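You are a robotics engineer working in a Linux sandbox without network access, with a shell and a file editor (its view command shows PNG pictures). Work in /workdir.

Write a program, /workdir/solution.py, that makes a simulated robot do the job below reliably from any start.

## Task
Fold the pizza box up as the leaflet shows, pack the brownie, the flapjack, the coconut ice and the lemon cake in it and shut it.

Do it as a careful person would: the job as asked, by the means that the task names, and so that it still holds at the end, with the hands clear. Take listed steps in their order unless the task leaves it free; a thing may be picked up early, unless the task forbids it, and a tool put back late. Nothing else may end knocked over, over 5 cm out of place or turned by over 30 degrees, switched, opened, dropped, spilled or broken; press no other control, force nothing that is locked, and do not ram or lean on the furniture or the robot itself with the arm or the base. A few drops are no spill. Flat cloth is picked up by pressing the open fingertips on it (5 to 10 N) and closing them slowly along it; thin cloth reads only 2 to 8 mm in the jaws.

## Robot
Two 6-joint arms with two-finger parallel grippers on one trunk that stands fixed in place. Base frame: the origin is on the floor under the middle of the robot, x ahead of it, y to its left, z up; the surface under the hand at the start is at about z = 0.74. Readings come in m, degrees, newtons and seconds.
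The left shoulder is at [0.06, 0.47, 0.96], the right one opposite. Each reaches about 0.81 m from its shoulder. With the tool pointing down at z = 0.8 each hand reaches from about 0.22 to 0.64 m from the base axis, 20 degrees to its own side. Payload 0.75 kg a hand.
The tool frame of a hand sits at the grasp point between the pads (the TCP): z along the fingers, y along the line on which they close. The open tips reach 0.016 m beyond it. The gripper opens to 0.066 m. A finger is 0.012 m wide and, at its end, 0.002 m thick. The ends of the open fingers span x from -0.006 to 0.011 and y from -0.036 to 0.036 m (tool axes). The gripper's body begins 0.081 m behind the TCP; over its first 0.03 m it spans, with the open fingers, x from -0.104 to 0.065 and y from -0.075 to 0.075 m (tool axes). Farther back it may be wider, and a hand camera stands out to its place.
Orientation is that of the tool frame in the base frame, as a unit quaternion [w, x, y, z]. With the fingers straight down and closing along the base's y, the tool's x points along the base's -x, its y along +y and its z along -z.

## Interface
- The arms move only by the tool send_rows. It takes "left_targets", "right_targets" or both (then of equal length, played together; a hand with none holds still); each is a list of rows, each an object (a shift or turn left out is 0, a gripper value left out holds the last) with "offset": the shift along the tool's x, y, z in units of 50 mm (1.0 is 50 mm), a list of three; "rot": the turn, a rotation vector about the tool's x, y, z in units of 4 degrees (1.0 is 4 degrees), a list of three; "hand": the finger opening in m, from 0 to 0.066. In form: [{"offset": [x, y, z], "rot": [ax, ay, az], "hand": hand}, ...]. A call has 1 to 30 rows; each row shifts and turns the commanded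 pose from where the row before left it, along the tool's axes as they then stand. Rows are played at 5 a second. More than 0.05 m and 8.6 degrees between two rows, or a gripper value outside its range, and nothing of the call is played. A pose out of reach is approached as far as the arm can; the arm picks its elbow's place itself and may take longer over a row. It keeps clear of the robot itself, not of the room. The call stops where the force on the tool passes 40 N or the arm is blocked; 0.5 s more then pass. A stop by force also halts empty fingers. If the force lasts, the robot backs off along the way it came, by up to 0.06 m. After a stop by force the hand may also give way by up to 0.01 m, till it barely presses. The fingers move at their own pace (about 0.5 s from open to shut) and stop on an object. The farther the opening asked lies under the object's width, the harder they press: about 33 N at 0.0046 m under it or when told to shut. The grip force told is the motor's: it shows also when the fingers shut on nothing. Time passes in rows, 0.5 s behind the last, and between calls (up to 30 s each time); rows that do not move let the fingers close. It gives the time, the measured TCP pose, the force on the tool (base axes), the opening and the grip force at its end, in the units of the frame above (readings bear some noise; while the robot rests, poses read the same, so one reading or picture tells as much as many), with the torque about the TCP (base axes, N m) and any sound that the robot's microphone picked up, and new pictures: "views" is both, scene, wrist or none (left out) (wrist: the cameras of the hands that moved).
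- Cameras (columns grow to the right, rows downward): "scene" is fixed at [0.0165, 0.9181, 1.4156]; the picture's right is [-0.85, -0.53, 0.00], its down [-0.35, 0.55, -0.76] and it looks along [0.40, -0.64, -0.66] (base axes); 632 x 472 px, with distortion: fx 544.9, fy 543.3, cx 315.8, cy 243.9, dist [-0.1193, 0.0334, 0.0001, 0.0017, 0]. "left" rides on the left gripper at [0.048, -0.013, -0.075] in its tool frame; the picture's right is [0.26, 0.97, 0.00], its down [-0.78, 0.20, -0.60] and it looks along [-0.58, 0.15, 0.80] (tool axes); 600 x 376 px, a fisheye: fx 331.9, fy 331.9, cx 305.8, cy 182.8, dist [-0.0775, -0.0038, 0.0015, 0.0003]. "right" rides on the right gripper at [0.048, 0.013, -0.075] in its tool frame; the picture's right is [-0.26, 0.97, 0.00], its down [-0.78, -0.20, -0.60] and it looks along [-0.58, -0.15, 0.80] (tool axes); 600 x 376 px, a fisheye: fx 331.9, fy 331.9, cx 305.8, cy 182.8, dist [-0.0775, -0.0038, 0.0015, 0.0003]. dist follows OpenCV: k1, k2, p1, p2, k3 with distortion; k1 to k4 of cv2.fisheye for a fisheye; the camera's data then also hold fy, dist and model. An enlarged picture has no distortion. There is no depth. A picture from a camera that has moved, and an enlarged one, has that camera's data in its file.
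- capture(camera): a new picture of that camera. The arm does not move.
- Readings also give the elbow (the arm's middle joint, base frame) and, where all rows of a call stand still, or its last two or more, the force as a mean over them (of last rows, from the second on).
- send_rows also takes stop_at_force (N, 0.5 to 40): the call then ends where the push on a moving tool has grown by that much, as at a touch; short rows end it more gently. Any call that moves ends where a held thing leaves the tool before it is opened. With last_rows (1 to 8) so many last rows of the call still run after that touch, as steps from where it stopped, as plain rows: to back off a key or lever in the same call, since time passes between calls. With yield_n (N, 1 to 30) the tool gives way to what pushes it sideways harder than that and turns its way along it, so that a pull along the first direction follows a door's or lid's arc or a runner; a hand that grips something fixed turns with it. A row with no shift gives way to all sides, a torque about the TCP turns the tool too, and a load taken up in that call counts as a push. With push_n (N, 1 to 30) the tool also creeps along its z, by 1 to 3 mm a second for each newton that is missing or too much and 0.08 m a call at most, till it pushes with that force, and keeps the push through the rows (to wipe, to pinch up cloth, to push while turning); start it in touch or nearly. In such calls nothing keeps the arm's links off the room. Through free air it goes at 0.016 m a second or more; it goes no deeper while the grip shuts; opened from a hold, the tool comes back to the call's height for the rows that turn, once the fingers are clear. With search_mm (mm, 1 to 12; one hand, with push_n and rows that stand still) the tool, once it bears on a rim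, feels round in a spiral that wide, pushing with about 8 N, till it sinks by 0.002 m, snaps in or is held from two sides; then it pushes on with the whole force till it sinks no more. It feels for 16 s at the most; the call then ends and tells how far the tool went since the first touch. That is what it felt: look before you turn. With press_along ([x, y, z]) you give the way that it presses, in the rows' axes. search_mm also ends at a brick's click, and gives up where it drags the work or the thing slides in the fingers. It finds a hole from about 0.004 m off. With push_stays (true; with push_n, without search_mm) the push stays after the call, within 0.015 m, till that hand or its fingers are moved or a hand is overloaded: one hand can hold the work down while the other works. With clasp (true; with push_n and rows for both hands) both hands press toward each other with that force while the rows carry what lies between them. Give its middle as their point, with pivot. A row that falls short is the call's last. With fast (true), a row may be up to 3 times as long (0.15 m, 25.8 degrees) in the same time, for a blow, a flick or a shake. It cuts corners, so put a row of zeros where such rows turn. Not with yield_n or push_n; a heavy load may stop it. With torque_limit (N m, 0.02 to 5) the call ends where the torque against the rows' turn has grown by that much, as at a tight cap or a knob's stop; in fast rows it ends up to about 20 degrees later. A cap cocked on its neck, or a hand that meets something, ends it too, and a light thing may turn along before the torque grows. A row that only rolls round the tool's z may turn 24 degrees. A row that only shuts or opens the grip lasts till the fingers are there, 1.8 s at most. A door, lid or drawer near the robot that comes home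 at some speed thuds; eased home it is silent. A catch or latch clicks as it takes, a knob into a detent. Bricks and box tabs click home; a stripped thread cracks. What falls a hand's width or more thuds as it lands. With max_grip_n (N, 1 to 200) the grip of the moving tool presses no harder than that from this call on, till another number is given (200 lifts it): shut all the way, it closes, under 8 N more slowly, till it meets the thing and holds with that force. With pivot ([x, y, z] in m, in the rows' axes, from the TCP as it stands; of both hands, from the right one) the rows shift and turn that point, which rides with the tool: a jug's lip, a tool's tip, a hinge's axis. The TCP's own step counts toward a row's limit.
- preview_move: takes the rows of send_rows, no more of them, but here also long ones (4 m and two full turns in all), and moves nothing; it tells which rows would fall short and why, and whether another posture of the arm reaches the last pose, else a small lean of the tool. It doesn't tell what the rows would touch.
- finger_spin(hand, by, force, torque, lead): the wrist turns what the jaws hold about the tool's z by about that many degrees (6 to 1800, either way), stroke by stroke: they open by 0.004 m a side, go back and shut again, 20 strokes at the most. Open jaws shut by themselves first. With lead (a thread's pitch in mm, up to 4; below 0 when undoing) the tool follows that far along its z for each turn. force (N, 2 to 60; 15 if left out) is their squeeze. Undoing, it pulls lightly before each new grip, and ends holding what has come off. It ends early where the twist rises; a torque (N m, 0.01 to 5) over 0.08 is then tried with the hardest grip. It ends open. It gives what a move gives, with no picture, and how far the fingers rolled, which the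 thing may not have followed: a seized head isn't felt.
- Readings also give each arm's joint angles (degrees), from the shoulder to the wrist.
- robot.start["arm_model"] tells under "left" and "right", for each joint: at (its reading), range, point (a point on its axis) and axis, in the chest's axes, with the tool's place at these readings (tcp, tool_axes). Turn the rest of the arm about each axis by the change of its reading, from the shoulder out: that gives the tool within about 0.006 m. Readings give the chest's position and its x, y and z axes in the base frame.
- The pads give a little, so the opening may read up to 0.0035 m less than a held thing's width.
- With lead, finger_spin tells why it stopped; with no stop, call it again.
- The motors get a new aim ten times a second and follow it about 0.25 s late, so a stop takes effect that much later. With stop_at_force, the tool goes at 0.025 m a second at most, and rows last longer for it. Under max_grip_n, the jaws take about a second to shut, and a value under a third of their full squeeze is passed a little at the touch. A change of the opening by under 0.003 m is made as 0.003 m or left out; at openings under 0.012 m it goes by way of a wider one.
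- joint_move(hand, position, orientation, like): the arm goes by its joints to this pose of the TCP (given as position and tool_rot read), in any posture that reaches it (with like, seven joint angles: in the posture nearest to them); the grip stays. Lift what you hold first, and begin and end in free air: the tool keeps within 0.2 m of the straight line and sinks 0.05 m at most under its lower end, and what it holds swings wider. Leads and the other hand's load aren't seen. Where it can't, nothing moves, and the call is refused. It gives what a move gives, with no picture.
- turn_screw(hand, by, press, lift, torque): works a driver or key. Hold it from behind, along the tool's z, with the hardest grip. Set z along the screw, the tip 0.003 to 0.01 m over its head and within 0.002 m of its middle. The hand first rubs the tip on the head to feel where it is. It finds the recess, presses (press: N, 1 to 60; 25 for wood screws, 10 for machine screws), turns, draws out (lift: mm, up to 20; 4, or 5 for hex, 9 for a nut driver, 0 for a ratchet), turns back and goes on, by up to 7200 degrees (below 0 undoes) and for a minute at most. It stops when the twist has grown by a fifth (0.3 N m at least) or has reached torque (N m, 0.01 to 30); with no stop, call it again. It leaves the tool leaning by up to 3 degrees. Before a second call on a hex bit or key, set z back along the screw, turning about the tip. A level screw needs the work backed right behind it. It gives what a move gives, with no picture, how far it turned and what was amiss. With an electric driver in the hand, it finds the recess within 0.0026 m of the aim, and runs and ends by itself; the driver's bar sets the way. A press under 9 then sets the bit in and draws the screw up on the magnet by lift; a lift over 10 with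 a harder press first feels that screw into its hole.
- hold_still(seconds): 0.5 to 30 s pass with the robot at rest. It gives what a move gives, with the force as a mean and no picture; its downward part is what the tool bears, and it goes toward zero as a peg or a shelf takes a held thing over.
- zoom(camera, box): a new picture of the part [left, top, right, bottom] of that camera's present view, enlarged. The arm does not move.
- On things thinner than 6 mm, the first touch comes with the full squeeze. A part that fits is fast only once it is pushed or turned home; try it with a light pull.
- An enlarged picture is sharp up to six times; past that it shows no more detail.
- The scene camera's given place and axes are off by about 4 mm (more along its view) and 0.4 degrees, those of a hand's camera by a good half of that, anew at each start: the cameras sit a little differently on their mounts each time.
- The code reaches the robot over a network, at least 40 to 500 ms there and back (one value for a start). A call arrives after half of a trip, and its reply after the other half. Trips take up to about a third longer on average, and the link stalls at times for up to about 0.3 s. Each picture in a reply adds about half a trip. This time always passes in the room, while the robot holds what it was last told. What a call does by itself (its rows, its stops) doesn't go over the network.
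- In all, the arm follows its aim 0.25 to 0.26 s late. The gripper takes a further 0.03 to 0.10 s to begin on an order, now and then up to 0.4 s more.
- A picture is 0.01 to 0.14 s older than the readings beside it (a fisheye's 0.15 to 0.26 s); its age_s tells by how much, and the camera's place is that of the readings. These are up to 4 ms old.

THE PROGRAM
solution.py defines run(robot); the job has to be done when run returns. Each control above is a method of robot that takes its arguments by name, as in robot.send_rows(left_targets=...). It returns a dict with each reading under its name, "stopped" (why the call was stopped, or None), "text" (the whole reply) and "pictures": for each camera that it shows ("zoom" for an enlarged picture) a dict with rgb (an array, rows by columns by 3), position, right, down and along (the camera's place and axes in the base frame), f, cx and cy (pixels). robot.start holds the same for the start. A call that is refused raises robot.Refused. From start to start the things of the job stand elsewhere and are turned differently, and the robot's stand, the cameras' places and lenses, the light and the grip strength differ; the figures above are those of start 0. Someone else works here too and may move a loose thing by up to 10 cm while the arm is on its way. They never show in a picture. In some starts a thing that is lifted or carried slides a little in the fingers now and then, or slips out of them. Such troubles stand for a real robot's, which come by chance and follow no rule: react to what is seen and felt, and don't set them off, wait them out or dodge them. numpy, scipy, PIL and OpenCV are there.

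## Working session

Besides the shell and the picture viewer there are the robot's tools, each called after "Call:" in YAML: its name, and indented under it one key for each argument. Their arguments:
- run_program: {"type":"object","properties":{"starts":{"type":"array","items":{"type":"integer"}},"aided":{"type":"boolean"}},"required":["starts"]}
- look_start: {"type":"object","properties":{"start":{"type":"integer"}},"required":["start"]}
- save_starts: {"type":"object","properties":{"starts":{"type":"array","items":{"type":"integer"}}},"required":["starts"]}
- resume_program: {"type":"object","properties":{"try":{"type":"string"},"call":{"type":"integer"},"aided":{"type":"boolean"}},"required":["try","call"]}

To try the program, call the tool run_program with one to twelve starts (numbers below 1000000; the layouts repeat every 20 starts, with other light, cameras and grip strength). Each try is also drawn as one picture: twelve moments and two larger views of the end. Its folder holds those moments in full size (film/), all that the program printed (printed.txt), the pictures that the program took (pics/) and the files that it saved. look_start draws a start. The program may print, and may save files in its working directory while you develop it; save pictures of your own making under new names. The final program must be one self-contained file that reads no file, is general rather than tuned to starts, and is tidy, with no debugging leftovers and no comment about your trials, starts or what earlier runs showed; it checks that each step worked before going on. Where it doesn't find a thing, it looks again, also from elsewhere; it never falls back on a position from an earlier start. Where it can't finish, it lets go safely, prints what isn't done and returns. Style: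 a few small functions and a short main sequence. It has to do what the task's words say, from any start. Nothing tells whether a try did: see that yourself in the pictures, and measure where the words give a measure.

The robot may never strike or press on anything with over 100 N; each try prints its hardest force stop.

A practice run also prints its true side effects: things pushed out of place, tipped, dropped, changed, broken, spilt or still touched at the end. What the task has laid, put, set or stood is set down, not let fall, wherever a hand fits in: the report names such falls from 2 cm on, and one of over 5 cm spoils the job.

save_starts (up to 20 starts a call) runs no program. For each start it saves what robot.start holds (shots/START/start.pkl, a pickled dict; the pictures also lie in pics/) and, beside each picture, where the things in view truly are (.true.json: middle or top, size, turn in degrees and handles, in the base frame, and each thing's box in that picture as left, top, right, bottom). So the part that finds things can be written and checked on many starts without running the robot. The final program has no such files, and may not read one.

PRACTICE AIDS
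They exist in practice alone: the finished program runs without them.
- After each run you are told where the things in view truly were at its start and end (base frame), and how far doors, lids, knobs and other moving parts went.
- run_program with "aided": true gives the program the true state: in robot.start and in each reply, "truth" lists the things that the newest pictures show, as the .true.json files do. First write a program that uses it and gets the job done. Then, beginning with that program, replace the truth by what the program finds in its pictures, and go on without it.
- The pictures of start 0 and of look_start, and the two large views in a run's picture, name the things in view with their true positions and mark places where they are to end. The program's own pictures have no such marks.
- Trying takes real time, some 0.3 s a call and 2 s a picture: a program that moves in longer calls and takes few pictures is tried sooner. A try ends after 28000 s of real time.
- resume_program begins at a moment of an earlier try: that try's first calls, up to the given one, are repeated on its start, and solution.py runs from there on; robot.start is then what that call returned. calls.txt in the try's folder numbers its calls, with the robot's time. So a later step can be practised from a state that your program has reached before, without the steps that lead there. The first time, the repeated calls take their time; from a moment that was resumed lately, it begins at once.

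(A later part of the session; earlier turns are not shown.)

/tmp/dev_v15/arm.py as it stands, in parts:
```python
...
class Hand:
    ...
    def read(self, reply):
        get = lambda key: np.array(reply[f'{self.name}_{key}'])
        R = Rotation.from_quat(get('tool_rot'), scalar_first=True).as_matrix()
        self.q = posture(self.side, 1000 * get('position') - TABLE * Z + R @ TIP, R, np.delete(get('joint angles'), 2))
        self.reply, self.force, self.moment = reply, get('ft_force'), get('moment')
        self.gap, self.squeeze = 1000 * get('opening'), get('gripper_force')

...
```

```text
truly, at the end (base frame, m): pizza box middle [0.348, 0.081, 0.741], turned 7.0 degrees; pizza box inside top [0.348, 0.083, 0.743], turned 7.0 degrees; pizza box back wall middle [0.337, 0.173, 0.767], turned to 87.7 degrees (shut 90.0, open 0.0); feeding bottle middle [0.54, -0.58, 0.793], turned -90.0 degrees; pizza box lid middle [0.347, 0.088, 0.789], turned to 94.3 degrees (shut 90.0, open 0.0); square cake slab middle [0.46, -0.115, 0.744], turned 72.0 degrees; feeding bottle middle [0.54, -0.67, 0.793], turned -110.0 degrees; pizza box left side middle [0.262, 0.071, 0.767], turned to 89.5 degrees (shut 90.0, open 0.0); pizza box right lid wing middle [0.429, 0.095, 0.769], turned to 89.0 degrees (shut 90.0, open 0.0); pizza box right side middle [0.434, 0.091, 0.767], turned to 89.6 degrees (shut 90.0, open 0.0); pizza box wall top middle [0.358, -0.006, 0.793], turned to 76.9 degrees (shut 90.0, open 0.0)
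truly, parts that move: pizza box left front ear turns from 90 (shut) to 0 (open) degrees: -0 at the start, -1.6 to 141.7 on the way, 89.6 at the end; pizza box left side turns from 90 (shut) to 0 (open) degrees: 0 at the start, 0 to 135.5 on the way, 89.5 at the end; pizza box front wall turns from 90 (shut) to 0 (open) degrees: -0 at the start, -3 to 90.5 on the way, 89.6 at the end; pizza box wall top turns from 90 (shut) to 0 (open) degrees: -0 at the start, -0.3 to 80.7 on the way, 76.9 at the end; pizza box inner wall turns from 90 (shut) to 0 (open) degrees: 0 at the start, -0.4 to 148.2 on the way, 102.1 at the end; pizza box left back ear turns from 90 (shut) to 0 (open) degrees: 0 at the start, -1.5 to 163 on the way, 89.6 at the end; pizza box back wall turns from 90 (shut) to 0 (open) degrees: -0 at the start, -1 to 90.7 on the way, 87.7 at the end; pizza box right front ear turns from 90 (shut) to 0 (open) degrees: -0 at the start, -2.8 to 140.9 on the way, 89.6 at the end

start 364: the program ran to its end; ended at 1996 s after 1056 calls; force stops 1, the hardest at 40 N; side effects: none; picture: runs/090_start364/film.png
truly, at the start (base frame, m): pizza box middle [0.412, 0.158, 0.741], turned -8.0 degrees; brownie middle [0.534, -0.253, 0.759], turned -173.0 degrees; pizza box inside top [0.412, 0.159, 0.743], turned -8.0 degrees; flapjack middle [0.619, -0.243, 0.759], turned -172.0 degrees; coconut ice middle [0.522, -0.154, 0.759], turned -170.0 degrees; lemon cake middle [0.607, -0.143, 0.759], turned -173.0 degrees; pizza box left front ear middle [0.284, 0.057, 0.741], turned to -0.0 degrees (shut 90.0, open 0.0); pizza box front wall middle [0.395, 0.041, 0.741], turned to -0.0 degrees (shut 90.0, open 0.0); pizza box wall top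 middle [0.391, 0.013, 0.741], turned to -0.0 degrees (shut 90.0, open 0.0); pizza box left side middle [0.301, 0.174, 0.741], turned to 0.0 degrees (shut 90.0, open 0.0); pizza box inner wall middle [0.387, -0.015, 0.741], turned to 0.0 degrees (shut 90.0, open 0.0); pizza box right front ear middle [0.506, 0.025, 0.741], turned to -0.0 degrees (shut 90.0, open 0.0); pizza box right side middle [0.523, 0.141, 0.741], turned to 0.0 degrees (shut 90.0, open 0.0); pizza box left back ear middle [0.318, 0.289, 0.741], turned to 0.0 degrees (shut 90.0, open 0.0); square cake slab middle [0.57, -0.198, 0.744], turned -173.0 degrees; pizza box back wall middle [0.429, 0.274, 0.741], turned to -0.0 degrees (shut 90.0, open 0.0)
truly, at the end (base frame, m): pizza box middle [0.347, 0.032, 0.741], turned 1.0 degrees; brownie middle [0.38, 0.012, 0.754], turned -178.0 degrees; pizza box inside top [0.347, 0.033, 0.743], turned 1.0 degrees; pizza box left back ear middle [0.287, 0.118, 0.767], turned to 89.7 degrees (shut 90.0, open 0.0); pizza box back wall middle [0.345, 0.124, 0.767], turned to 87.7 degrees (shut 90.0, open 0.0); pizza box wall top middle [0.349, -0.057, 0.793], turned to 76.7 degrees (shut 90.0, open 0.0); pizza box front wall middle [0.349, -0.06, 0.767], turned to 89.6 degrees (shut 90.0, open 0.0); pizza box right back ear middle [0.403, 0.121, 0.767], turned to 89.9 degrees (shut 90.0, open 0.0); pizza box inner wall middle [0.349, -0.053, 0.769], turned to 102.3 degrees (shut 90.0, open 0.0); square cake slab middle [0.57, -0.198, 0.744], turned -173.0 degrees; pizza box lid middle [0.347, 0.039, 0.79], turned to 93.8 degrees (shut 90.0, open 0.0); feeding bottle middle [0.54, -0.73, 0.793], turned -90.0 degrees
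truly, parts that move: pizza box left front ear turns from 90 (shut) to 0 (open) degrees: -0 at the start, -5.5 to 141.1 on the way, 89.6 at the end; pizza box front wall turns from 90 (shut) to 0 (open) degrees: -0 at the start, -3.2 to 93.3 on the way, 89.6 at the end; pizza box wall top turns from 90 (shut) to 0 (open) degrees: -0 at the start, -0.1 to 79.8 on the way, 76.7 at the end; pizza box left side turns from 90 (shut) to 0 (open) degrees: 0 at the start, 0 to 135.4 on the way, 89.5 at the end; pizza box inner wall turns from 90 (shut) to 0 (open) degrees: 0 at the start, -0.3 to 144.1 on the way, 102.3 at the end; pizza box right front ear turns from 90 (shut) to 0 (open) degrees: -0 at the start, -3.3 to 141.8 on the way, 89.6 at the end; pizza box right side turns from 90 (shut) to 0 (open) degrees: 0 at the start, 0 to 136 on the way, 89.5 at the end; pizza box left back ear turns from 90 (shut) to 0 (open) degrees: 0 at the start, -2.1 to 163.1 on the way, 89.7 at the end

start 365: the program ran to its end; ended at 1511 s after 1007 calls; force stops 1, the hardest at 40 N; side effects: none; picture: runs/090_start365/film.png
truly, at the start (base frame, m): pizza box middle [0.361, 0.29, 0.741], turned -7.0 degrees; brownie middle [0.432, -0.156, 0.759], turned -169.0 degrees; pizza box inside top [0.361, 0.292, 0.743], turned -7.0 degrees; flapjack middle [0.516, -0.139, 0.759], turned -168.0 degrees; coconut ice middle [0.412, -0.058, 0.759], turned -165.0 degrees; lemon cake middle [0.497, -0.041, 0.759], turned -169.0 degrees; pizza box wall top middle [0.344, 0.145, 0.741], turned to -0.0 degrees (shut 90.0, open 0.0); pizza box front wall middle [0.348, 0.173, 0.741], turned to -0.0 degrees (shut 90.0, open 0.0); pizza box inner wall middle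 [0.341, 0.116, 0.741], turned to 0.0 degrees (shut 90.0, open 0.0); pizza box left front ear middle [0.236, 0.186, 0.741], turned to -0.0 degrees (shut 90.0, open 0.0); pizza box left side middle [0.25, 0.303, 0.741], turned to 0.0 degrees (shut 90.0, open 0.0); pizza box right front ear middle [0.459, 0.16, 0.741], turned to -0.0 degrees (shut 90.0, open 0.0); square cake slab middle [0.464, -0.099, 0.744], turned -169.0 degrees; pizza box right side middle [0.473, 0.277, 0.741], turned to 0.0 degrees (shut 90.0, open 0.0); pizza box back wall middle [0.375, 0.406, 0.741], turned to -0.0 degrees (shut 90.0, open 0.0); pizza box left back ear middle [0.264, 0.419, 0.741], turned to 0.0 degrees (shut 90.0, open 0.0)
truly, at the end (base frame, m): pizza box middle [0.293, 0.075, 0.741], turned 8.0 degrees; feeding bottle middle [0.49, -0.58, 0.793], turned -90.0 degrees; pizza box back wall middle [0.28, 0.167, 0.767], turned to 87.7 degrees (shut 90.0, open 0.0); feeding bottle middle [0.49, -0.67, 0.793], turned -110.0 degrees; pizza box lid middle [0.292, 0.082, 0.789], turned to 94.4 degrees (shut 90.0, open 0.0); square cake slab middle [0.464, -0.099, 0.744], turned -169.0 degrees; pizza box right lid wing middle [0.372, 0.091, 0.769], turned to 94.9 degrees (shut 90.0, open 0.0); pizza box right side middle [0.379, 0.088, 0.767], turned to 89.6 degrees (shut 90.0, open 0.0); pizza box wall top middle [0.306, -0.012, 0.793], turned to 76.3 degrees (shut 90.0, open 0.0); pizza box front wall middle [0.307, -0.016, 0.767], turned to 89.6 degrees (shut 90.0, open 0.0); pizza box left side middle [0.208, 0.063, 0.767], turned to 89.6 degrees (shut 90.0, open 0.0); pizza box inner wall middle [0.306, -0.009, 0.769], turned to 102.7 degrees (shut 90.0, open 0.0); feeding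 bottle middle [0.49, -0.76, 0.793], turned -70.0 degrees; leaflet middle [0.681, 0.378, 0.873], turned -96.0 degrees
truly, parts that move: pizza box wall top turns from 90 (shut) to 0 (open) degrees: -0 at the start, -0.2 to 80.2 on the way, 76.3 at the end; pizza box front wall turns from 90 (shut) to 0 (open) degrees: -0 at the start, -0.5 to 90.5 on the way, 89.6 at the end; pizza box inner wall turns from 90 (shut) to 0 (open) degrees: 0 at the start, 0 to 145.8 on the way, 102.7 at the end; pizza box left front ear turns from 90 (shut) to 0 (open) degrees: -0 at the start, -4.3 to 141.7 on the way, 89.6 at the end; pizza box left side turns from 90 (shut) to 0 (open) degrees: 0 at the start, 0 to 131.4 on the way, 89.6 at the end; pizza box right front ear turns from 90 (shut) to 0 (open) degrees: -0 at the start, -10.3 to 139.6 on the way, 89.6 at the end; pizza box right side turns from 90 (shut) to 0 (open) degrees: 0 at the start, 0 to 139.5 on the way, 89.6 at the end; pizza box back wall turns from 90 (shut) to 0 (open) degrees: -0 at the start, -0.7 to 90.7 on the way, 87.7 at the end

start 366: the program ran to its end; ended at 1520 s after 995 calls; force stops 0; side effects: none; picture: runs/090_start366/film.png
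truly, at the start (base frame, m): pizza box middle [0.29, 0.121, 0.741], turned -19.0 degrees; brownie middle [0.414, -0.094, 0.759], turned 24.0 degrees; pizza box inside top [0.29, 0.122, 0.743], turned -19.0 degrees; flapjack middle [0.336, -0.13, 0.759], turned 26.0 degrees; coconut ice middle [0.456, -0.185, 0.759], turned 28.0 degrees; lemon cake middle [0.378, -0.221, 0.759], turned 25.0 degrees; pizza box right side middle [0.396, 0.085, 0.741], turned to 0.0 degrees (shut 90.0, open 0.0); pizza box right front ear middle [0.358, -0.026, 0.741], turned to -0.0 degrees (shut 90.0, open 0.0); pizza box front wall middle [0.252, 0.01, 0.741], turned to -0.0 degrees (shut 90.0, open 0.0); pizza box wall top middle [0.243, -0.018, 0.741], turned to -0.0 degrees (shut 90.0, open 0.0); pizza box inner wall middle [0.234, -0.045, 0.741], turned to 0.0 degrees (shut 90.0, open 0.0); pizza box right back ear middle [0.433, 0.196, 0.741], turned to 0.0 degrees (shut 90.0, open 0.0); pizza box back wall middle [0.327, 0.232, 0.741], turned to -0.0 degrees (shut 90.0, open 0.0); pizza box left side middle [0.183, 0.156, 0.741], turned to 0.0 degrees (shut 90.0, open 0.0); pizza box left front ear middle [0.146, 0.045, 0.741], turned to -0.0 degrees (shut 90.0, open 0.0); square cake slab middle [0.396, -0.157, 0.744], turned 25.0 degrees
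truly, at the end (base frame, m): pizza box middle [0.312, 0.046, 0.741], turned 8.0 degrees; pizza box inside top [0.312, 0.047, 0.743], turned 8.0 degrees; square cake slab middle [0.396, -0.157, 0.744], turned 25.0 degrees; feeding bottle middle [0.44, -0.68, 0.793], turned -90.0 degrees; pizza box back wall middle [0.299, 0.137, 0.767], turned to 87.7 degrees (shut 90.0, open 0.0); pizza box wall top middle [0.325, -0.042, 0.793], turned to 76.6 degrees (shut 90.0, open 0.0); pizza box front wall middle [0.325, -0.045, 0.767], turned to 89.7 degrees (shut 90.0, open 0.0); pizza box inner wall middle [0.324, -0.039, 0.769], turned to 103.5 degrees (shut 90.0, open 0.0); feeding bottle middle [0.44, -0.77, 0.793], turned -110.0 degrees; pizza box lid middle [0.311, 0.053, 0.789], turned to 94.5 degrees (shut 90.0, open 0.0)
truly, parts that move: pizza box right side turns from 90 (shut) to 0 (open) degrees: 0 at the start, 0 to 138.4 on the way, 89.6 at the end; pizza box right front ear turns from 90 (shut) to 0 (open) degrees: -0 at the start, -8.1 to 140.5 on the way, 89.6 at the end; pizza box front wall turns from 90 (shut) to 0 (open) degrees: -0 at the start, -1.3 to 91.6 on the way, 89.7 at the end; pizza box wall top turns from 90 (shut) to 0 (open) degrees: -0 at the start, -0.3 to 79.8 on the way, 76.6 at the end; pizza box inner wall turns from 90 (shut) to 0 (open) degrees: 0 at the start, -0.3 to 143.4 on the way, 103.5 at the end; pizza box right back ear turns from 90 (shut) to 0 (open) degrees: 0 at the start, -8.1 to 163 on the way, 90 at the end; pizza box back wall turns from 90 (shut) to 0 (open) degrees: -0 at the start, -0.9 to 90.7 on the way, 87.7 at the end; pizza box left side turns from 90 (shut) to 0 (open) degrees: 0 at the start, 0 to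 138.5 on the way, 89.6 at the end

start 367: the program ran to its end; ended at 2033 s after 1221 calls; force stops 1, the hardest at 40 N; side effects: none; picture: runs/090_start367/film.png
truly, at the start (base frame, m): pizza box middle [0.322, 0.216, 0.741], turned 16.0 degrees; brownie middle [0.452, -0.176, 0.759], turned 170.0 degrees; pizza box inside top [0.321, 0.218, 0.743], turned 16.0 degrees; flapjack middle [0.537, -0.19, 0.759], turned 172.0 degrees; coconut ice middle [0.468, -0.078, 0.759], turned 174.0 degrees; lemon cake middle [0.553, -0.092, 0.759], turned 171.0 degrees; square cake slab middle [0.503, -0.134, 0.744], turned 171.0 degrees; pizza box front wall middle [0.354, 0.104, 0.741], turned to -0.0 degrees (shut 90.0, open 0.0); pizza box right side middle [0.429, 0.248, 0.741], turned to 0.0 degrees (shut 90.0, open 0.0); pizza box right front ear middle [0.462, 0.135, 0.741], turned to -0.0 degrees (shut 90.0, open 0.0); pizza box wall top middle [0.362, 0.076, 0.741], turned to -0.0 degrees (shut 90.0, open 0.0); pizza box inner wall middle [0.37, 0.049, 0.741], turned to 0.0 degrees (shut 90.0, open 0.0); pizza box left side middle [0.214, 0.185, 0.741], turned to 0.0 degrees (shut 90.0, open 0.0); pizza box left front ear middle [0.247, 0.072, 0.741], turned to -0.0 degrees (shut 90.0, open 0.0); pizza box back wall middle [0.289, 0.329, 0.741], turned to -0.0 degrees (shut 90.0, open 0.0); pizza box right back ear middle [0.397, 0.36, 0.741], turned to 0.0 degrees (shut 90.0, open 0.0)
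truly, at the end (base frame, m): pizza box middle [0.315, 0.061, 0.741], turned -8.0 degrees; brownie middle [0.344, 0.034, 0.754], turned 82.0 degrees; pizza box inside top [0.315, 0.063, 0.743], turned -8.0 degrees; flapjack middle [0.279, 0.036, 0.754], turned 81.0 degrees; coconut ice middle [0.353, 0.095, 0.754], turned 171.0 degrees; lemon cake middle [0.287, 0.108, 0.754], turned 171.0 degrees; pizza box left back ear middle [0.271, 0.157, 0.767], turned to 89.8 degrees (shut 90.0, open 0.0); feeding bottle middle [0.44, -0.68, 0.793], turned -90.0 degrees; pizza box back wall middle [0.329, 0.153, 0.767], turned to 87.7 degrees (shut 90.0, open 0.0); leaflet middle [0.601, 0.313, 0.873], turned -93.0 degrees; pizza box right back ear middle [0.386, 0.14, 0.767], turned to 89.8 degrees (shut 90.0, open 0.0); square cake slab middle [0.503, -0.134, 0.744], turned 171.0 degrees; pizza box wall top middle [0.302, -0.026, 0.793], turned to 78.0 degrees (shut 90.0, open 0.0); pizza box lid middle [0.316, 0.068, 0.79], turned to 94.2 degrees (shut 90.0, open 0.0); pizza box left lid wing middle [0.235, 0.078, 0.77], turned to 89.3 degrees (shut 90.0, open 0.0); pizza box front wall middle [0.302, -0.029, 0.767], turned to 89.7 degrees (shut 90.0, open 0.0)
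truly, parts that move: pizza box front wall turns from 90 (shut) to 0 (open) degrees: -0 at the start, -1.7 to 93.6 on the way, 89.7 at the end; pizza box right side turns from 90 (shut) to 0 (open) degrees: 0 at the start, 0 to 138.9 on the way, 89.6 at the end; pizza box right front ear turns from 90 (shut) to 0 (open) degrees: -0 at the start, -8.9 to 143.6 on the way, 89.6 at the end; pizza box wall top turns from 90 (shut) to 0 (open) degrees: -0 at the start, -0.2 to 83.5 on the way, 78 at the end; pizza box inner wall turns from 90 (shut) to 0 (open) degrees: 0 at the start, -0.7 to 147.6 on the way, 102 at the end; pizza box left side turns from 90 (shut) to 0 (open) degrees: 0 at the start, 0 to 136.7 on the way, 89.6 at the end; pizza box left front ear turns from 90 (shut) to 0 (open) degrees: -0 at the start, -4.3 to 142.1 on the way, 89.6 at the end; pizza box back wall turns from 90 (shut) to 0 (open) degrees: -0 at the start, -1.1 to 90.7 on the way, 87.7 at the end

start 368: the program ran to its end; ended at 1599 s after 1078 calls; force stops 0; side effects: none; picture: runs/090_start368/film.png
truly, at the start (base frame, m): pizza box middle [0.421, 0.142, 0.741], turned 13.0 degrees; brownie middle [0.452, -0.242, 0.759], turned 157.0 degrees; pizza box inside top [0.421, 0.144, 0.743], turned 13.0 degrees; flapjack middle [0.531, -0.275, 0.759], turned 158.0 degrees; coconut ice middle [0.49, -0.15, 0.759], turned 161.0 degrees; lemon cake middle [0.57, -0.183, 0.759], turned 158.0 degrees; pizza box left side middle [0.312, 0.117, 0.741], turned to 0.0 degrees (shut 90.0, open 0.0); square cake slab middle [0.511, -0.212, 0.744], turned 157.0 degrees; pizza box left front ear middle [0.339, 0.002, 0.741], turned to -0.0 degrees (shut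 90.0, open 0.0); pizza box left back ear middle [0.286, 0.23, 0.741], turned to 0.0 degrees (shut 90.0, open 0.0); pizza box front wall middle [0.448, 0.028, 0.741], turned to -0.0 degrees (shut 90.0, open 0.0); pizza box inner wall middle [0.461, -0.028, 0.741], turned to 0.0 degrees (shut 90.0, open 0.0); pizza box wall top middle [0.454, 0.0, 0.741], turned to -0.0 degrees (shut 90.0, open 0.0); pizza box back wall middle [0.395, 0.256, 0.741], turned to -0.0 degrees (shut 90.0, open 0.0); pizza box right side middle [0.53, 0.168, 0.741], turned to 0.0 degrees (shut 90.0, open 0.0); pizza box right front ear middle [0.557, 0.053, 0.741], turned to -0.0 degrees (shut 90.0, open 0.0)
truly, at the end (base frame, m): pizza box middle [0.357, 0.011, 0.741], turned -1.0 degrees; brownie middle [0.323, 0.042, 0.754], turned 88.0 degrees; pizza box inside top [0.357, 0.012, 0.743], turned -1.0 degrees; square cake slab middle [0.511, -0.212, 0.744], turned 157.0 degrees; pizza box wall top middle [0.355, -0.078, 0.793], turned to 76.0 degrees (shut 90.0, open 0.0); pizza box front wall middle [0.355, -0.081, 0.767], turned to 89.7 degrees (shut 90.0, open 0.0); pizza box inner wall middle [0.355, -0.074, 0.769], turned to 103.6 degrees (shut 90.0, open 0.0); pizza box back wall middle [0.359, 0.103, 0.767], turned to 87.7 degrees (shut 90.0, open 0.0)
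truly, parts that move: pizza box left side turns from 90 (shut) to 0 (open) degrees: 0 at the start, 0 to 145.1 on the way, 89.6 at the end; pizza box left front ear turns from 90 (shut) to 0 (open) degrees: -0 at the start, -24.6 to 141.5 on the way, 89.6 at the end; pizza box left back ear turns from 90 (shut) to 0 (open) degrees: 0 at the start, -24.6 to 162.9 on the way, 89.7 at the end; pizza box front wall turns from 90 (shut) to 0 (open) degrees: -0 at the start, -1.8 to 90.6 on the way, 89.7 at the end; pizza box inner wall turns from 90 (shut) to 0 (open) degrees: 0 at the start, -0.2 to 144.7 on the way, 103.6 at the end; pizza box wall top turns from 90 (shut) to 0 (open) degrees: -0 at the start, -0.3 to 80.5 on the way, 76 at the end; pizza box back wall turns from 90 (shut) to 0 (open) degrees: -0 at the start, -0.8 to 90.7 on the way, 87.7 at the end; pizza box right side turns from 90 (shut) to 0 (open) degrees: 0 at the start, 0 to 134.7 on the way, 89.6 at the end

start 369: the program ran to its end; ended at 1748 s after 1104 calls; force stops 0; side effects: none; picture: runs/090_start369/film.png
truly, at the start (base frame, m): pizza box middle [0.35, 0.13, 0.741], turned -1.0 degrees; brownie middle [0.331, -0.233, 0.759], turned 129.0 degrees; pizza box inside top [0.35, 0.132, 0.743], turned -1.0 degrees; flapjack middle [0.385, -0.299, 0.759], turned 130.0 degrees; coconut ice middle [0.408, -0.169, 0.759], turned 133.0 degrees; lemon cake middle [0.463, -0.236, 0.759], turned 130.0 degrees; pizza box front wall middle [0.347, 0.013, 0.741], turned to -0.0 degrees (shut 90.0, open 0.0); pizza box wall top middle [0.346, -0.016, 0.741], turned to -0.0 degrees (shut 90.0, open 0.0); pizza box inner wall middle [0.346, -0.045, 0.741], turned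 to 0.0 degrees (shut 90.0, open 0.0); pizza box left front ear middle [0.235, 0.015, 0.741], turned to -0.0 degrees (shut 90.0, open 0.0); pizza box right front ear middle [0.459, 0.01, 0.741], turned to -0.0 degrees (shut 90.0, open 0.0); pizza box left side middle [0.238, 0.133, 0.741], turned to 0.0 degrees (shut 90.0, open 0.0); pizza box right side middle [0.462, 0.127, 0.741], turned to 0.0 degrees (shut 90.0, open 0.0); square cake slab middle [0.397, -0.234, 0.744], turned 129.0 degrees; pizza box back wall middle [0.352, 0.247, 0.741], turned to -0.0 degrees (shut 90.0, open 0.0); pizza box left back ear middle [0.24, 0.249, 0.741], turned to 0.0 degrees (shut 90.0, open 0.0)
truly, at the end (base frame, m): pizza box middle [0.314, 0.049, 0.741], turned -2.0 degrees; pizza box inside top [0.314, 0.051, 0.743], turned -2.0 degrees; square cake slab middle [0.397, -0.234, 0.744], turned 129.0 degrees; feeding bottle middle [0.44, -0.68, 0.793], turned -90.0 degrees; pizza box back wall middle [0.316, 0.142, 0.767], turned to 87.7 degrees (shut 90.0, open 0.0); pizza box wall top middle [0.311, -0.039, 0.793], turned to 75.6 degrees (shut 90.0, open 0.0); pizza box front wall middle [0.311, -0.042, 0.767], turned to 89.6 degrees (shut 90.0, open 0.0); pizza box inner wall middle [0.311, -0.035, 0.769], turned to 103.3 degrees (shut 90.0, open 0.0); pizza box lid middle [0.314, 0.056, 0.789], turned to 94.4 degrees (shut 90.0, open 0.0); feeding bottle middle [0.44, -0.77, 0.793], turned -110.0 degrees; pizza box left lid wing middle [0.233, 0.056, 0.769], turned to 92.8 degrees (shut 90.0, open 0.0); pizza box left side middle [0.227, 0.052, 0.767], turned to 89.6 degrees (shut 90.0, open 0.0)
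truly, parts that move: pizza box front wall turns from 90 (shut) to 0 (open) degrees: -0 at the start, -0.7 to 94.7 on the way, 89.6 at the end; pizza box wall top turns from 90 (shut) to 0 (open) degrees: -0 at the start, -0.9 to 79.7 on the way, 75.6 at the end; pizza box inner wall turns from 90 (shut) to 0 (open) degrees: 0 at the start, -0.1 to 144.9 on the way, 103.3 at the end; pizza box left front ear turns from 90 (shut) to 0 (open) degrees: -0 at the start, -3.5 to 140.4 on the way, 89.6 at the end; pizza box right front ear turns from 90 (shut) to 0 (open) degrees: -0 at the start, -6.1 to 140.7 on the way, 89.6 at the end; pizza box left side turns from 90 (shut) to 0 (open) degrees: 0 at the start, 0 to 135 on the way, 89.6 at the end; pizza box right side turns from 90 (shut) to 0 (open) degrees: 0 at the start, 0 to 137.6 on the way, 89.6 at the end; pizza box back wall turns from 90 (shut) to 0 (open) degrees: -0 at the start, -1.3 to 90.7 on the way, 87.7 at the end

start 370: the program ran to its end; ended at 1966 s after 1083 calls; force stops 2, the hardest at 43 N; side effects: none; picture: runs/090_start370/film.png
truly, at the start (base frame, m): pizza box middle [0.377, 0.117, 0.741], turned 21.0 degrees; brownie middle [0.372, -0.147, 0.759], turned 108.0 degrees; pizza box inside top [0.376, 0.118, 0.743], turned 21.0 degrees; flapjack middle [0.4, -0.228, 0.759], turned 110.0 degrees; coconut ice middle [0.467, -0.115, 0.759], turned 112.0 degrees; lemon cake middle [0.495, -0.197, 0.759], turned 109.0 degrees; square cake slab middle [0.434, -0.172, 0.744], turned 108.0 degrees; pizza box left side middle [0.273, 0.076, 0.741], turned to 0.0 degrees (shut 90.0, open 0.0); pizza box left back ear middle [0.23, 0.185, 0.741], turned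 to 0.0 degrees (shut 90.0, open 0.0); pizza box left front ear middle [0.315, -0.034, 0.741], turned to -0.0 degrees (shut 90.0, open 0.0); pizza box back wall middle [0.335, 0.226, 0.741], turned to -0.0 degrees (shut 90.0, open 0.0); pizza box front wall middle [0.42, 0.007, 0.741], turned to -0.0 degrees (shut 90.0, open 0.0); pizza box inner wall middle [0.44, -0.046, 0.741], turned to 0.0 degrees (shut 90.0, open 0.0); pizza box wall top middle [0.43, -0.02, 0.741], turned to -0.0 degrees (shut 90.0, open 0.0); pizza box left lid wing middle [0.198, 0.296, 0.741], turned to 0.0 degrees (shut 90.0, open 0.0); pizza box right side middle [0.482, 0.157, 0.741], turned to 0.0 degrees (shut 90.0, open 0.0)
truly, at the end (base frame, m): pizza box middle [0.315, 0.04, 0.741], turned -1.0 degrees; pizza box inside top [0.315, 0.041, 0.743], turned -1.0 degrees; square cake slab middle [0.433, -0.172, 0.744], turned 108.0 degrees; feeding bottle middle [0.44, -0.68, 0.793], turned -90.0 degrees; pizza box back wall middle [0.316, 0.132, 0.767], turned to 87.7 degrees (shut 90.0, open 0.0); pizza box wall top middle [0.313, -0.049, 0.793], turned to 75.2 degrees (shut 90.0, open 0.0); pizza box front wall middle [0.313, -0.052, 0.767], turned to 89.8 degrees (shut 90.0, open 0.0); pizza box inner wall middle [0.314, -0.046, 0.769], turned to 105.0 degrees (shut 90.0, open 0.0); feeding bottle middle [0.44, -0.77, 0.793], turned -110.0 degrees; pizza box lid middle [0.315, 0.047, 0.789], turned to 94.4 degrees (shut 90.0, open 0.0)
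truly, parts that move: pizza box left side turns from 90 (shut) to 0 (open) degrees: 0 at the start, 0 to 135.3 on the way, 89.6 at the end; pizza box left back ear turns from 90 (shut) to 0 (open) degrees: 0 at the start, -2.3 to 163.7 on the way, 90.2 at the end; pizza box left front ear turns from 90 (shut) to 0 (open) degrees: -0 at the start, -6.1 to 142.3 on the way, 89.6 at the end; pizza box back wall turns from 90 (shut) to 0 (open) degrees: -0 at the start, -0.9 to 90.7 on the way, 87.7 at the end; pizza box front wall turns from 90 (shut) to 0 (open) degrees: -0 at the start, -2.2 to 90.7 on the way, 89.8 at the end; pizza box inner wall turns from 90 (shut) to 0 (open) degrees: 0 at the start, -0.1 to 148.8 on the way, 105 at the end; pizza box wall top turns from 90 (shut) to 0 (open) degrees: -0 at the start, -0.3 to 80.3 on the way, 75.2 at the end; pizza box left lid wing turns from 90 (shut) to 0 (open) degrees: 0 at the start, 0 to 156.2 on the way, 92.5 at the end

start 371: the program ran to its end; ended at 1815 s after 1094 calls; force stops 0; side effects: none; picture: runs/090_start371/film.png
truly, at the start (base frame, m): pizza box middle [0.268, 0.173, 0.741], turned 6.0 degrees; brownie middle [0.41, -0.233, 0.759], turned -35.0 degrees; pizza box inside top [0.268, 0.174, 0.743], turned 6.0 degrees; flapjack middle [0.34, -0.184, 0.759], turned -34.0 degrees; coconut ice middle [0.353, -0.315, 0.759], turned -31.0 degrees; lemon cake middle [0.283, -0.266, 0.759], turned -35.0 degrees; pizza box inner wall middle [0.285, -0.001, 0.741], turned to -0.0 degrees (shut 90.0, open 0.0); pizza box right front ear middle [0.391, 0.067, 0.741], turned to -0.0 degrees (shut 90.0, open 0.0); pizza box wall top middle [0.282, 0.027, 0.741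], turned to -0.0 degrees (shut 90.0, open 0.0); pizza box front wall middle [0.279, 0.056, 0.741], turned to -0.0 degrees (shut 90.0, open 0.0); square cake slab middle [0.347, -0.25, 0.744], turned -35.0 degrees; pizza box right side middle [0.38, 0.184, 0.741], turned to 0.0 degrees (shut 90.0, open 0.0); pizza box left front ear middle [0.168, 0.045, 0.741], turned to -0.0 degrees (shut 90.0, open 0.0); pizza box left side middle [0.156, 0.162, 0.741], turned to 0.0 degrees (shut 90.0, open 0.0); leaflet middle [0.645, 0.146, 0.873], turned -86.0 degrees; pizza box right back ear middle [0.368, 0.3, 0.741], turned to 0.0 degrees (shut 90.0, open 0.0)
truly, at the end (base frame, m): pizza box middle [0.316, 0.039, 0.741], turned -1.0 degrees; pizza box inside top [0.316, 0.041, 0.743], turned -1.0 degrees; square cake slab middle [0.346, -0.25, 0.744], turned -35.0 degrees; pizza box back wall middle [0.317, 0.132, 0.767], turned to 87.7 degrees (shut 90.0, open 0.0); feeding bottle middle [0.44, -0.73, 0.793], turned -90.0 degrees; pizza box wall top middle [0.315, -0.049, 0.793], turned to 76.7 degrees (shut 90.0, open 0.0); pizza box front wall middle [0.315, -0.053, 0.767], turned to 89.6 degrees (shut 90.0, open 0.0); pizza box inner wall middle [0.315, -0.045, 0.769], turned to 102.3 degrees (shut 90.0, open 0.0); pizza box lid middle [0.316, 0.046, 0.789], turned to 94.5 degrees (shut 90.0, open 0.0); pizza box left lid wing middle [0.236, 0.044, 0.769], turned to 93.5 degrees (shut 90.0, open 0.0)
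truly, parts that move: pizza box inner wall turns from 90 (shut) to 0 (open) degrees: -0 at the start, -0.4 to 145 on the way, 102.3 at the end; pizza box right front ear turns from 90 (shut) to 0 (open) degrees: -0 at the start, -3.8 to 141.1 on the way, 89.6 at the end; pizza box wall top turns from 90 (shut) to 0 (open) degrees: -0 at the start, -0.4 to 80.1 on the way, 76.7 at the end; pizza box front wall turns from 90 (shut) to 0 (open) degrees: -0 at the start, -0.8 to 93.3 on the way, 89.6 at the end; pizza box right side turns from 90 (shut) to 0 (open) degrees: 0 at the start, 0 to 136.4 on the way, 89.6 at the end; pizza box left front ear turns from 90 (shut) to 0 (open) degrees: -0 at the start, -0.8 to 140.9 on the way, 89.6 at the end; pizza box left side turns from 90 (shut) to 0 (open) degrees: 0 at the start, 0 to 134.1 on the way, 89.6 at the end; pizza box right back ear turns from 90 (shut) to 0 (open) degrees: 0 at the start, -3.8 to 163.8 on the way, 90 at the end
```

```bash
cd /workdir; cmp solution.py /tmp/solution_090.py && echo same; for s in 360 361 362 363 364 365 366 367 368 369 370 371; do echo "== $s: $(cat runs/090_start$s/printed.txt | head -5)"; done; ls runs/090_start360 runs/090_start360/film; tail -5 runs/090_start360/calls.txt | cut -c1-200
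```

```text
same
== 360: 
== 361: 
== 362: 
== 363: 
== 364: 
== 365: 
== 366: 
== 367: 
== 368: 
== 369: 
== 370: 
== 371: 
runs/090_start360:
calls.txt
film
film.png
pics
printed.txt
solution.py

runs/090_start360/film:
00_0s.png
01_53s.png
02_102s.png
03_194s.png
04_331s.png
05_518s.png
06_709s.png
07_876s.png
08_1079s.png
09_1394s.png
10_1479s.png
11_1619s.png
970 1610.3 s capture
971 1613.7 s send_rows
972 1614.6 s send_rows
973 1614.8 s capture
974 1618.9 s send_rows
```

View /workdir/runs/090_start361/film.png

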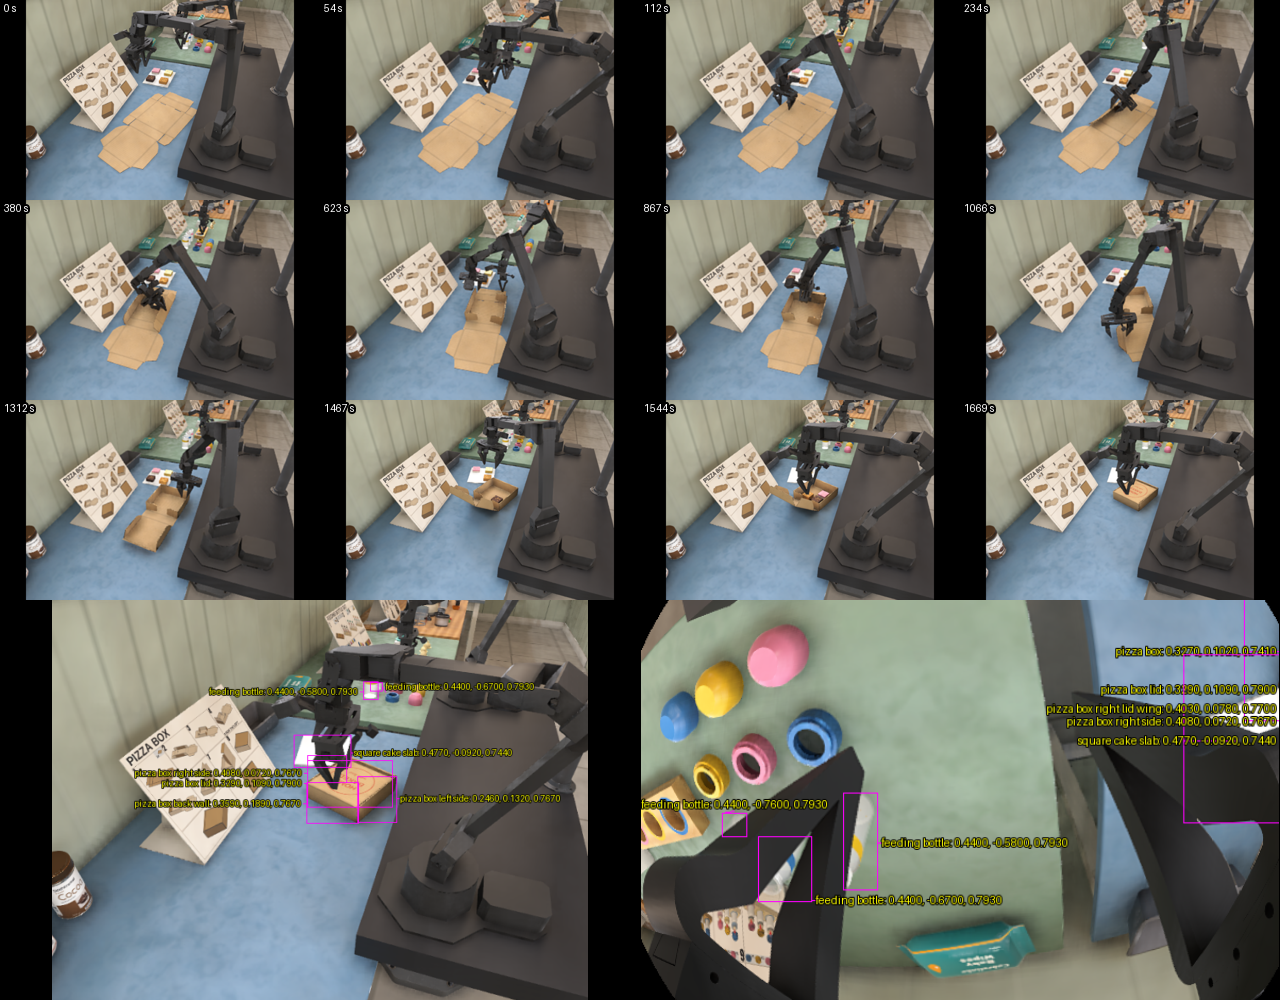

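View /workdir/runs/090_start368/film.png

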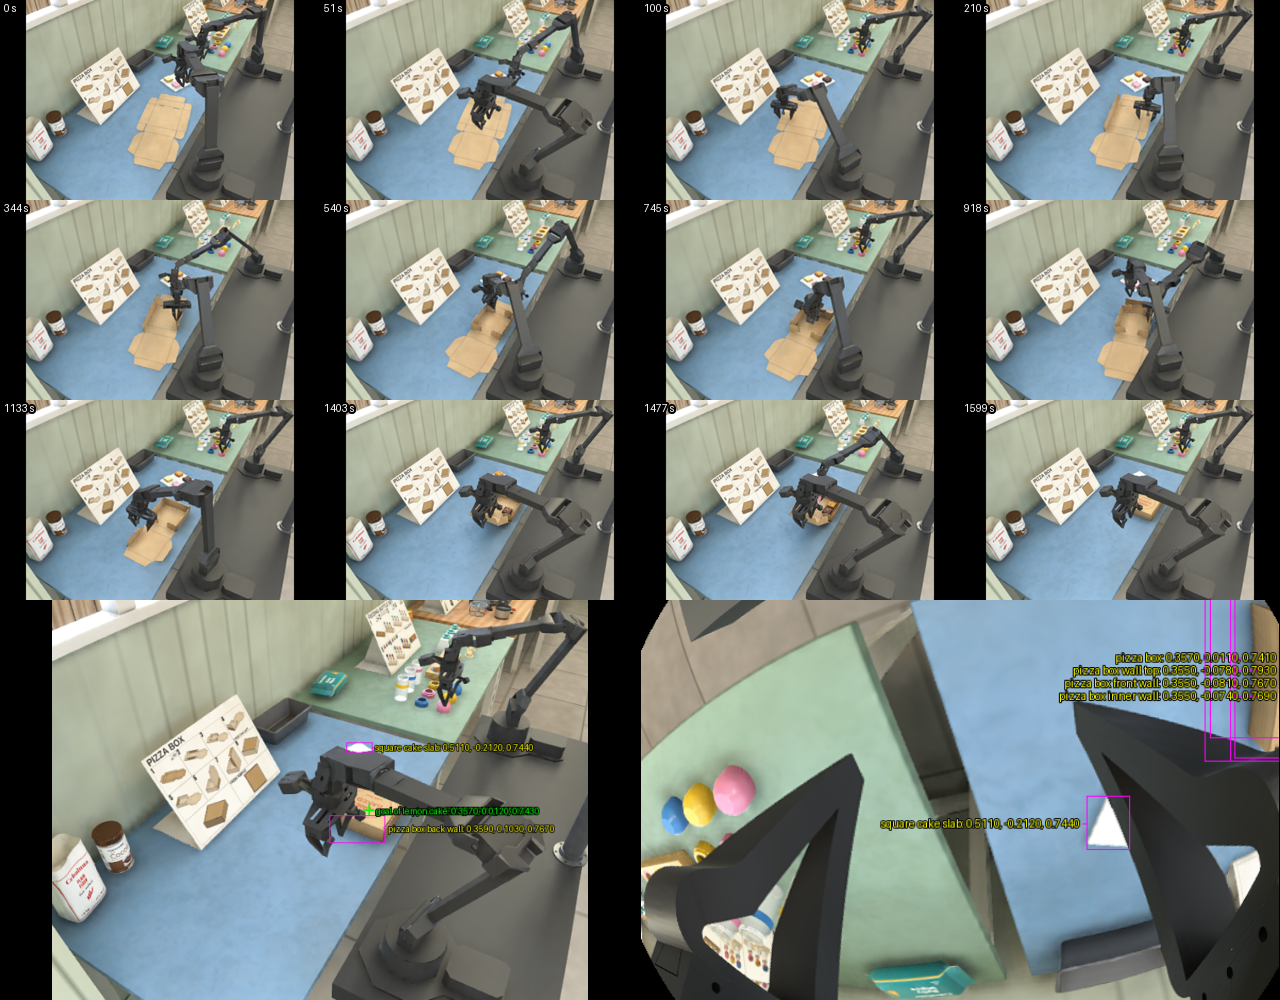

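```bash
cd /workdir; ls runs/090_start368/pics | tail -24; cat tmp/lib.py | head -40
```

```text
920_left.json
920_left.png
950_left.json
950_left.png
960_left.json
960_left.png
964_left.json
964_left.png
966_scene.json
966_scene.png
972_right.json
972_right.png
973_zoom.json
973_zoom.png
980_scene.json
980_scene.png
986_right.json
986_right.png
991_left.json
991_left.png
994_left.json
994_left.png
996_scene.json
996_scene.png
import sys,glob,pickle,os,json
for f in ('arm','see','cake','cal','room','ops','lid','pack','main'): exec(open(f'/workdir/dev/{f}.py').read())
sys.path.insert(0,'/workdir/tmp'); from viz import sheet
np.set_printoptions(suppress=True, linewidth=200, precision=1)
def made(cls, d):
    o = cls.__new__(cls); vars(o).update(d); return o
def table_end(f):
    try: s=pickle.load(open(os.path.dirname(f)+'/ck_survey.pkl','rb'))
    except Exception: return 1000
    return np.interp(s['box']['place'][1],YS,s['table']['far'])
def loadview(f,hands=None):
    d=pickle.load(open(f,'rb')); h=made(Hand,{'gains':np.ones(3),'table_end':table_end(f),**d,'side':1 if d['name']=='left' else -1})
    if hands: h=hands[h.side<0]; h.q=d['q']
    v=View(d['picture'],h); b=d['truth'].get('pizza box')
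    t=Box([b['centre'][0]*1000,b['centre'][1]*1000,b['yaw']],{**dict.fromkeys(NAMES,0.0),**d['known']}) if b else None
    return v,t,d
def loadbench(f):
    s=pickle.load(open(f,'rb')); L,R=(made(Hand,{'gains':np.ones(3),'table_end':table_end(f),**d}) for d in s['hands'])
    L.other,R.other=R,L
    return made(Bench,dict(left=L,right=R,box=made(Box,{'outcomes':[],'finished':{},**s['box']}),table=made(Table,s['table']),cakes=s['cakes']))
def ints(v): return ','.join(f'{round(x)}' for x in v)
SH={'near side': 'NS', 'far side': 'FS', 'near front ear': 'nf', 'far front ear': 'ff', 'near back ear': 'nb', 'far back ear': 'fb', 'front': 'F', 'top': 'T', 'inner': 'I','back': 'B', 'lid': 'lid', 'near wing': 'nw', 'far wing': 'fw', 'flap': 'fl', 'floor': ''}

def survey_of(run,n):
    d=f'/workdir/runs/{run}_start{n}'; b=loadbench(d+'/ck_survey.pkl'); calls=pickle.load(open(d+'/ck_survey.pkl','rb'))['calls']
    V=[loadview(f,(b.left,b.right))[0] for f in sorted(glob.glob(d+'/view*')) if int(f[-8:-4])<=calls]
    if run=='059':
        for v in V[:16]: v.develop(); v.balance()
        for v in V: v.develop()
    return b,V
def cloud(gap):
    B=lambda x0,x1,y0,y1,z0,z1: np.stack(np.meshgrid(*[np.linspace(a,b,int(abs(b-a)/8)+2) for a,b in ((x0,x1),(y0,y1),(z0,z1))]),-1).reshape(-1,3)
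    P=[B(-22,18,-75,75,-114,-88),B(40,64,-28,28,-110,-86),B(-115,-30,-24,24,-154,-105),B(-35,35,-35,35,-260,-114)]
    for z in np.arange(0,88,8): 
        w=min(28,6+.344*z); P+=[B(-w,w,s*gap/2,s*(gap/2+2+min(26,.445*z)),-z,-z) for s in (1,-1)]
    return np.concatenate(P)
def apart(a,b):
    from scipy.spatial import cKDTree
    return cKDTree(a[0]+cloud(a[2] or 0)@a[1].T).query(b[0]+cloud(b[2] or 0)@b[1].T)[0].min()
```

```bash
cd /workdir; cat > tmp/ends.py <<'E'
import sys,glob,os,cv2,numpy as np,re
run=sys.argv[1]; starts=sys.argv[2:]
def pics(s,cam): return sorted(glob.glob(f'runs/{run}_start{s}/pics/*_{cam}.png'),key=lambda f:int(os.path.basename(f).split('_')[0]))
for s in starts:
    L=pics(s,'left'); print(s,[os.path.basename(f) for f in L[-5:]], open(f'runs/{run}_start{s}/calls.txt').read().strip().split('\n')[-1], [l.split()[0] for l in open(f'runs/{run}_start{s}/calls.txt') if 'capture' in l][-6:])
E
python3 tmp/ends.py 090 360 361 362 363 364 365 366 367 368 369 370 371
```

```text
360 ['962_left.png', '988_left.png', '991_left.png', '1033_left.png', '1036_left.png'] 974 1618.9 s send_rows ['922', '926', '929', '944', '970', '973']
361 ['1105_left.png', '1131_left.png', '1135_left.png', '1174_left.png', '1177_left.png'] 1119 1669.5 s send_rows ['1068', '1072', '1076', '1090', '1115', '1118']
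362 ['983_left.png', '1006_left.png', '1009_left.png', '1048_left.png', '1051_left.png'] 986 1880.2 s send_rows ['937', '941', '944', '958', '982', '985']
363 ['976_left.png', '1003_left.png', '1006_left.png', '1048_left.png', '1051_left.png'] 991 1495.1 s send_rows ['938', '943', '946', '961', '987', '990']
364 ['1044_left.png', '1073_left.png', '1076_left.png', '1118_left.png', '1121_left.png'] 1056 1995.6 s send_rows ['1004', '1008', '1011', '1025', '1052', '1055']
365 ['998_left.png', '1024_left.png', '1027_left.png', '1066_left.png', '1069_left.png'] 1007 1510.8 s send_rows ['958', '962', '965', '979', '1003', '1006']
366 ['984_left.png', '1009_left.png', '1012_left.png', '1052_left.png', '1055_left.png'] 995 1520.0 s send_rows ['945', '949', '952', '965', '991', '994']
367 ['1210_left.png', '1241_left.png', '1244_left.png', '1284_left.png', '1287_left.png'] 1221 2032.6 s send_rows ['1169', '1174', '1177', '1193', '1217', '1220']
368 ['1065_left.png', '1091_left.png', '1094_left.png', '1135_left.png', '1139_left.png'] 1077 1599.2 s send_rows ['1025', '1029', '1032', '1046', '1073', '1076']
369 ['1094_left.png', '1120_left.png', '1123_left.png', '1161_left.png', '1164_left.png'] 1104 1747.5 s send_rows ['1054', '1059', '1062', '1075', '1100', '1103']
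370 ['1077_left.png', '1100_left.png', '1103_left.png', '1145_left.png', '1149_left.png'] 1083 1965.4 s send_rows ['1030', '1034', '1037', '1052', '1079', '1082']
371 ['1087_left.png', '1113_left.png', '1116_left.png', '1153_left.png', '1156_left.png'] 1094 1814.7 s send_rows ['1045', '1050', '1053', '1066', '1090', '1093']
```

```bash
cd /workdir; cat > tmp/ends.py <<'E'
"""ends.py RUN starts...: for each start, the last look into the open box and the last look at the shut one."""
import sys,glob,os,cv2,numpy as np
run=sys.argv[1]; starts=sys.argv[2:]
def pics(s,cam): return sorted(glob.glob(f'runs/{run}_start{s}/pics/*_{cam}.png'),key=lambda f:int(os.path.basename(f).split('_')[0]))
num=lambda f:int(os.path.basename(f).split('_')[0])
tiles=[]
for s in starts:
    L=pics(s,'left'); last_scene=num(pics(s,'scene')[-1])
    after=[f for f in L if num(f)>last_scene]
    pair=[]
    for f in (after[0],L[-1]):
        im=cv2.resize(cv2.imread(f),(400,250),interpolation=cv2.INTER_AREA); cv2.putText(im,f'{s} #{num(f)}',(5,20),0,0.6,(255,255,255),2); pair.append(im)
    tiles.append(np.hstack(pair))
while len(tiles)%2: tiles.append(np.zeros_like(tiles[0]))
cv2.imwrite('tmp/ends.png',np.vstack([np.hstack(tiles[i:i+2]) for i in range(0,len(tiles),2)]))
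E
python3 tmp/ends.py 090 360 361 362 363 364 365 366 367 368 369 370 371
```

```text
(no output)
```

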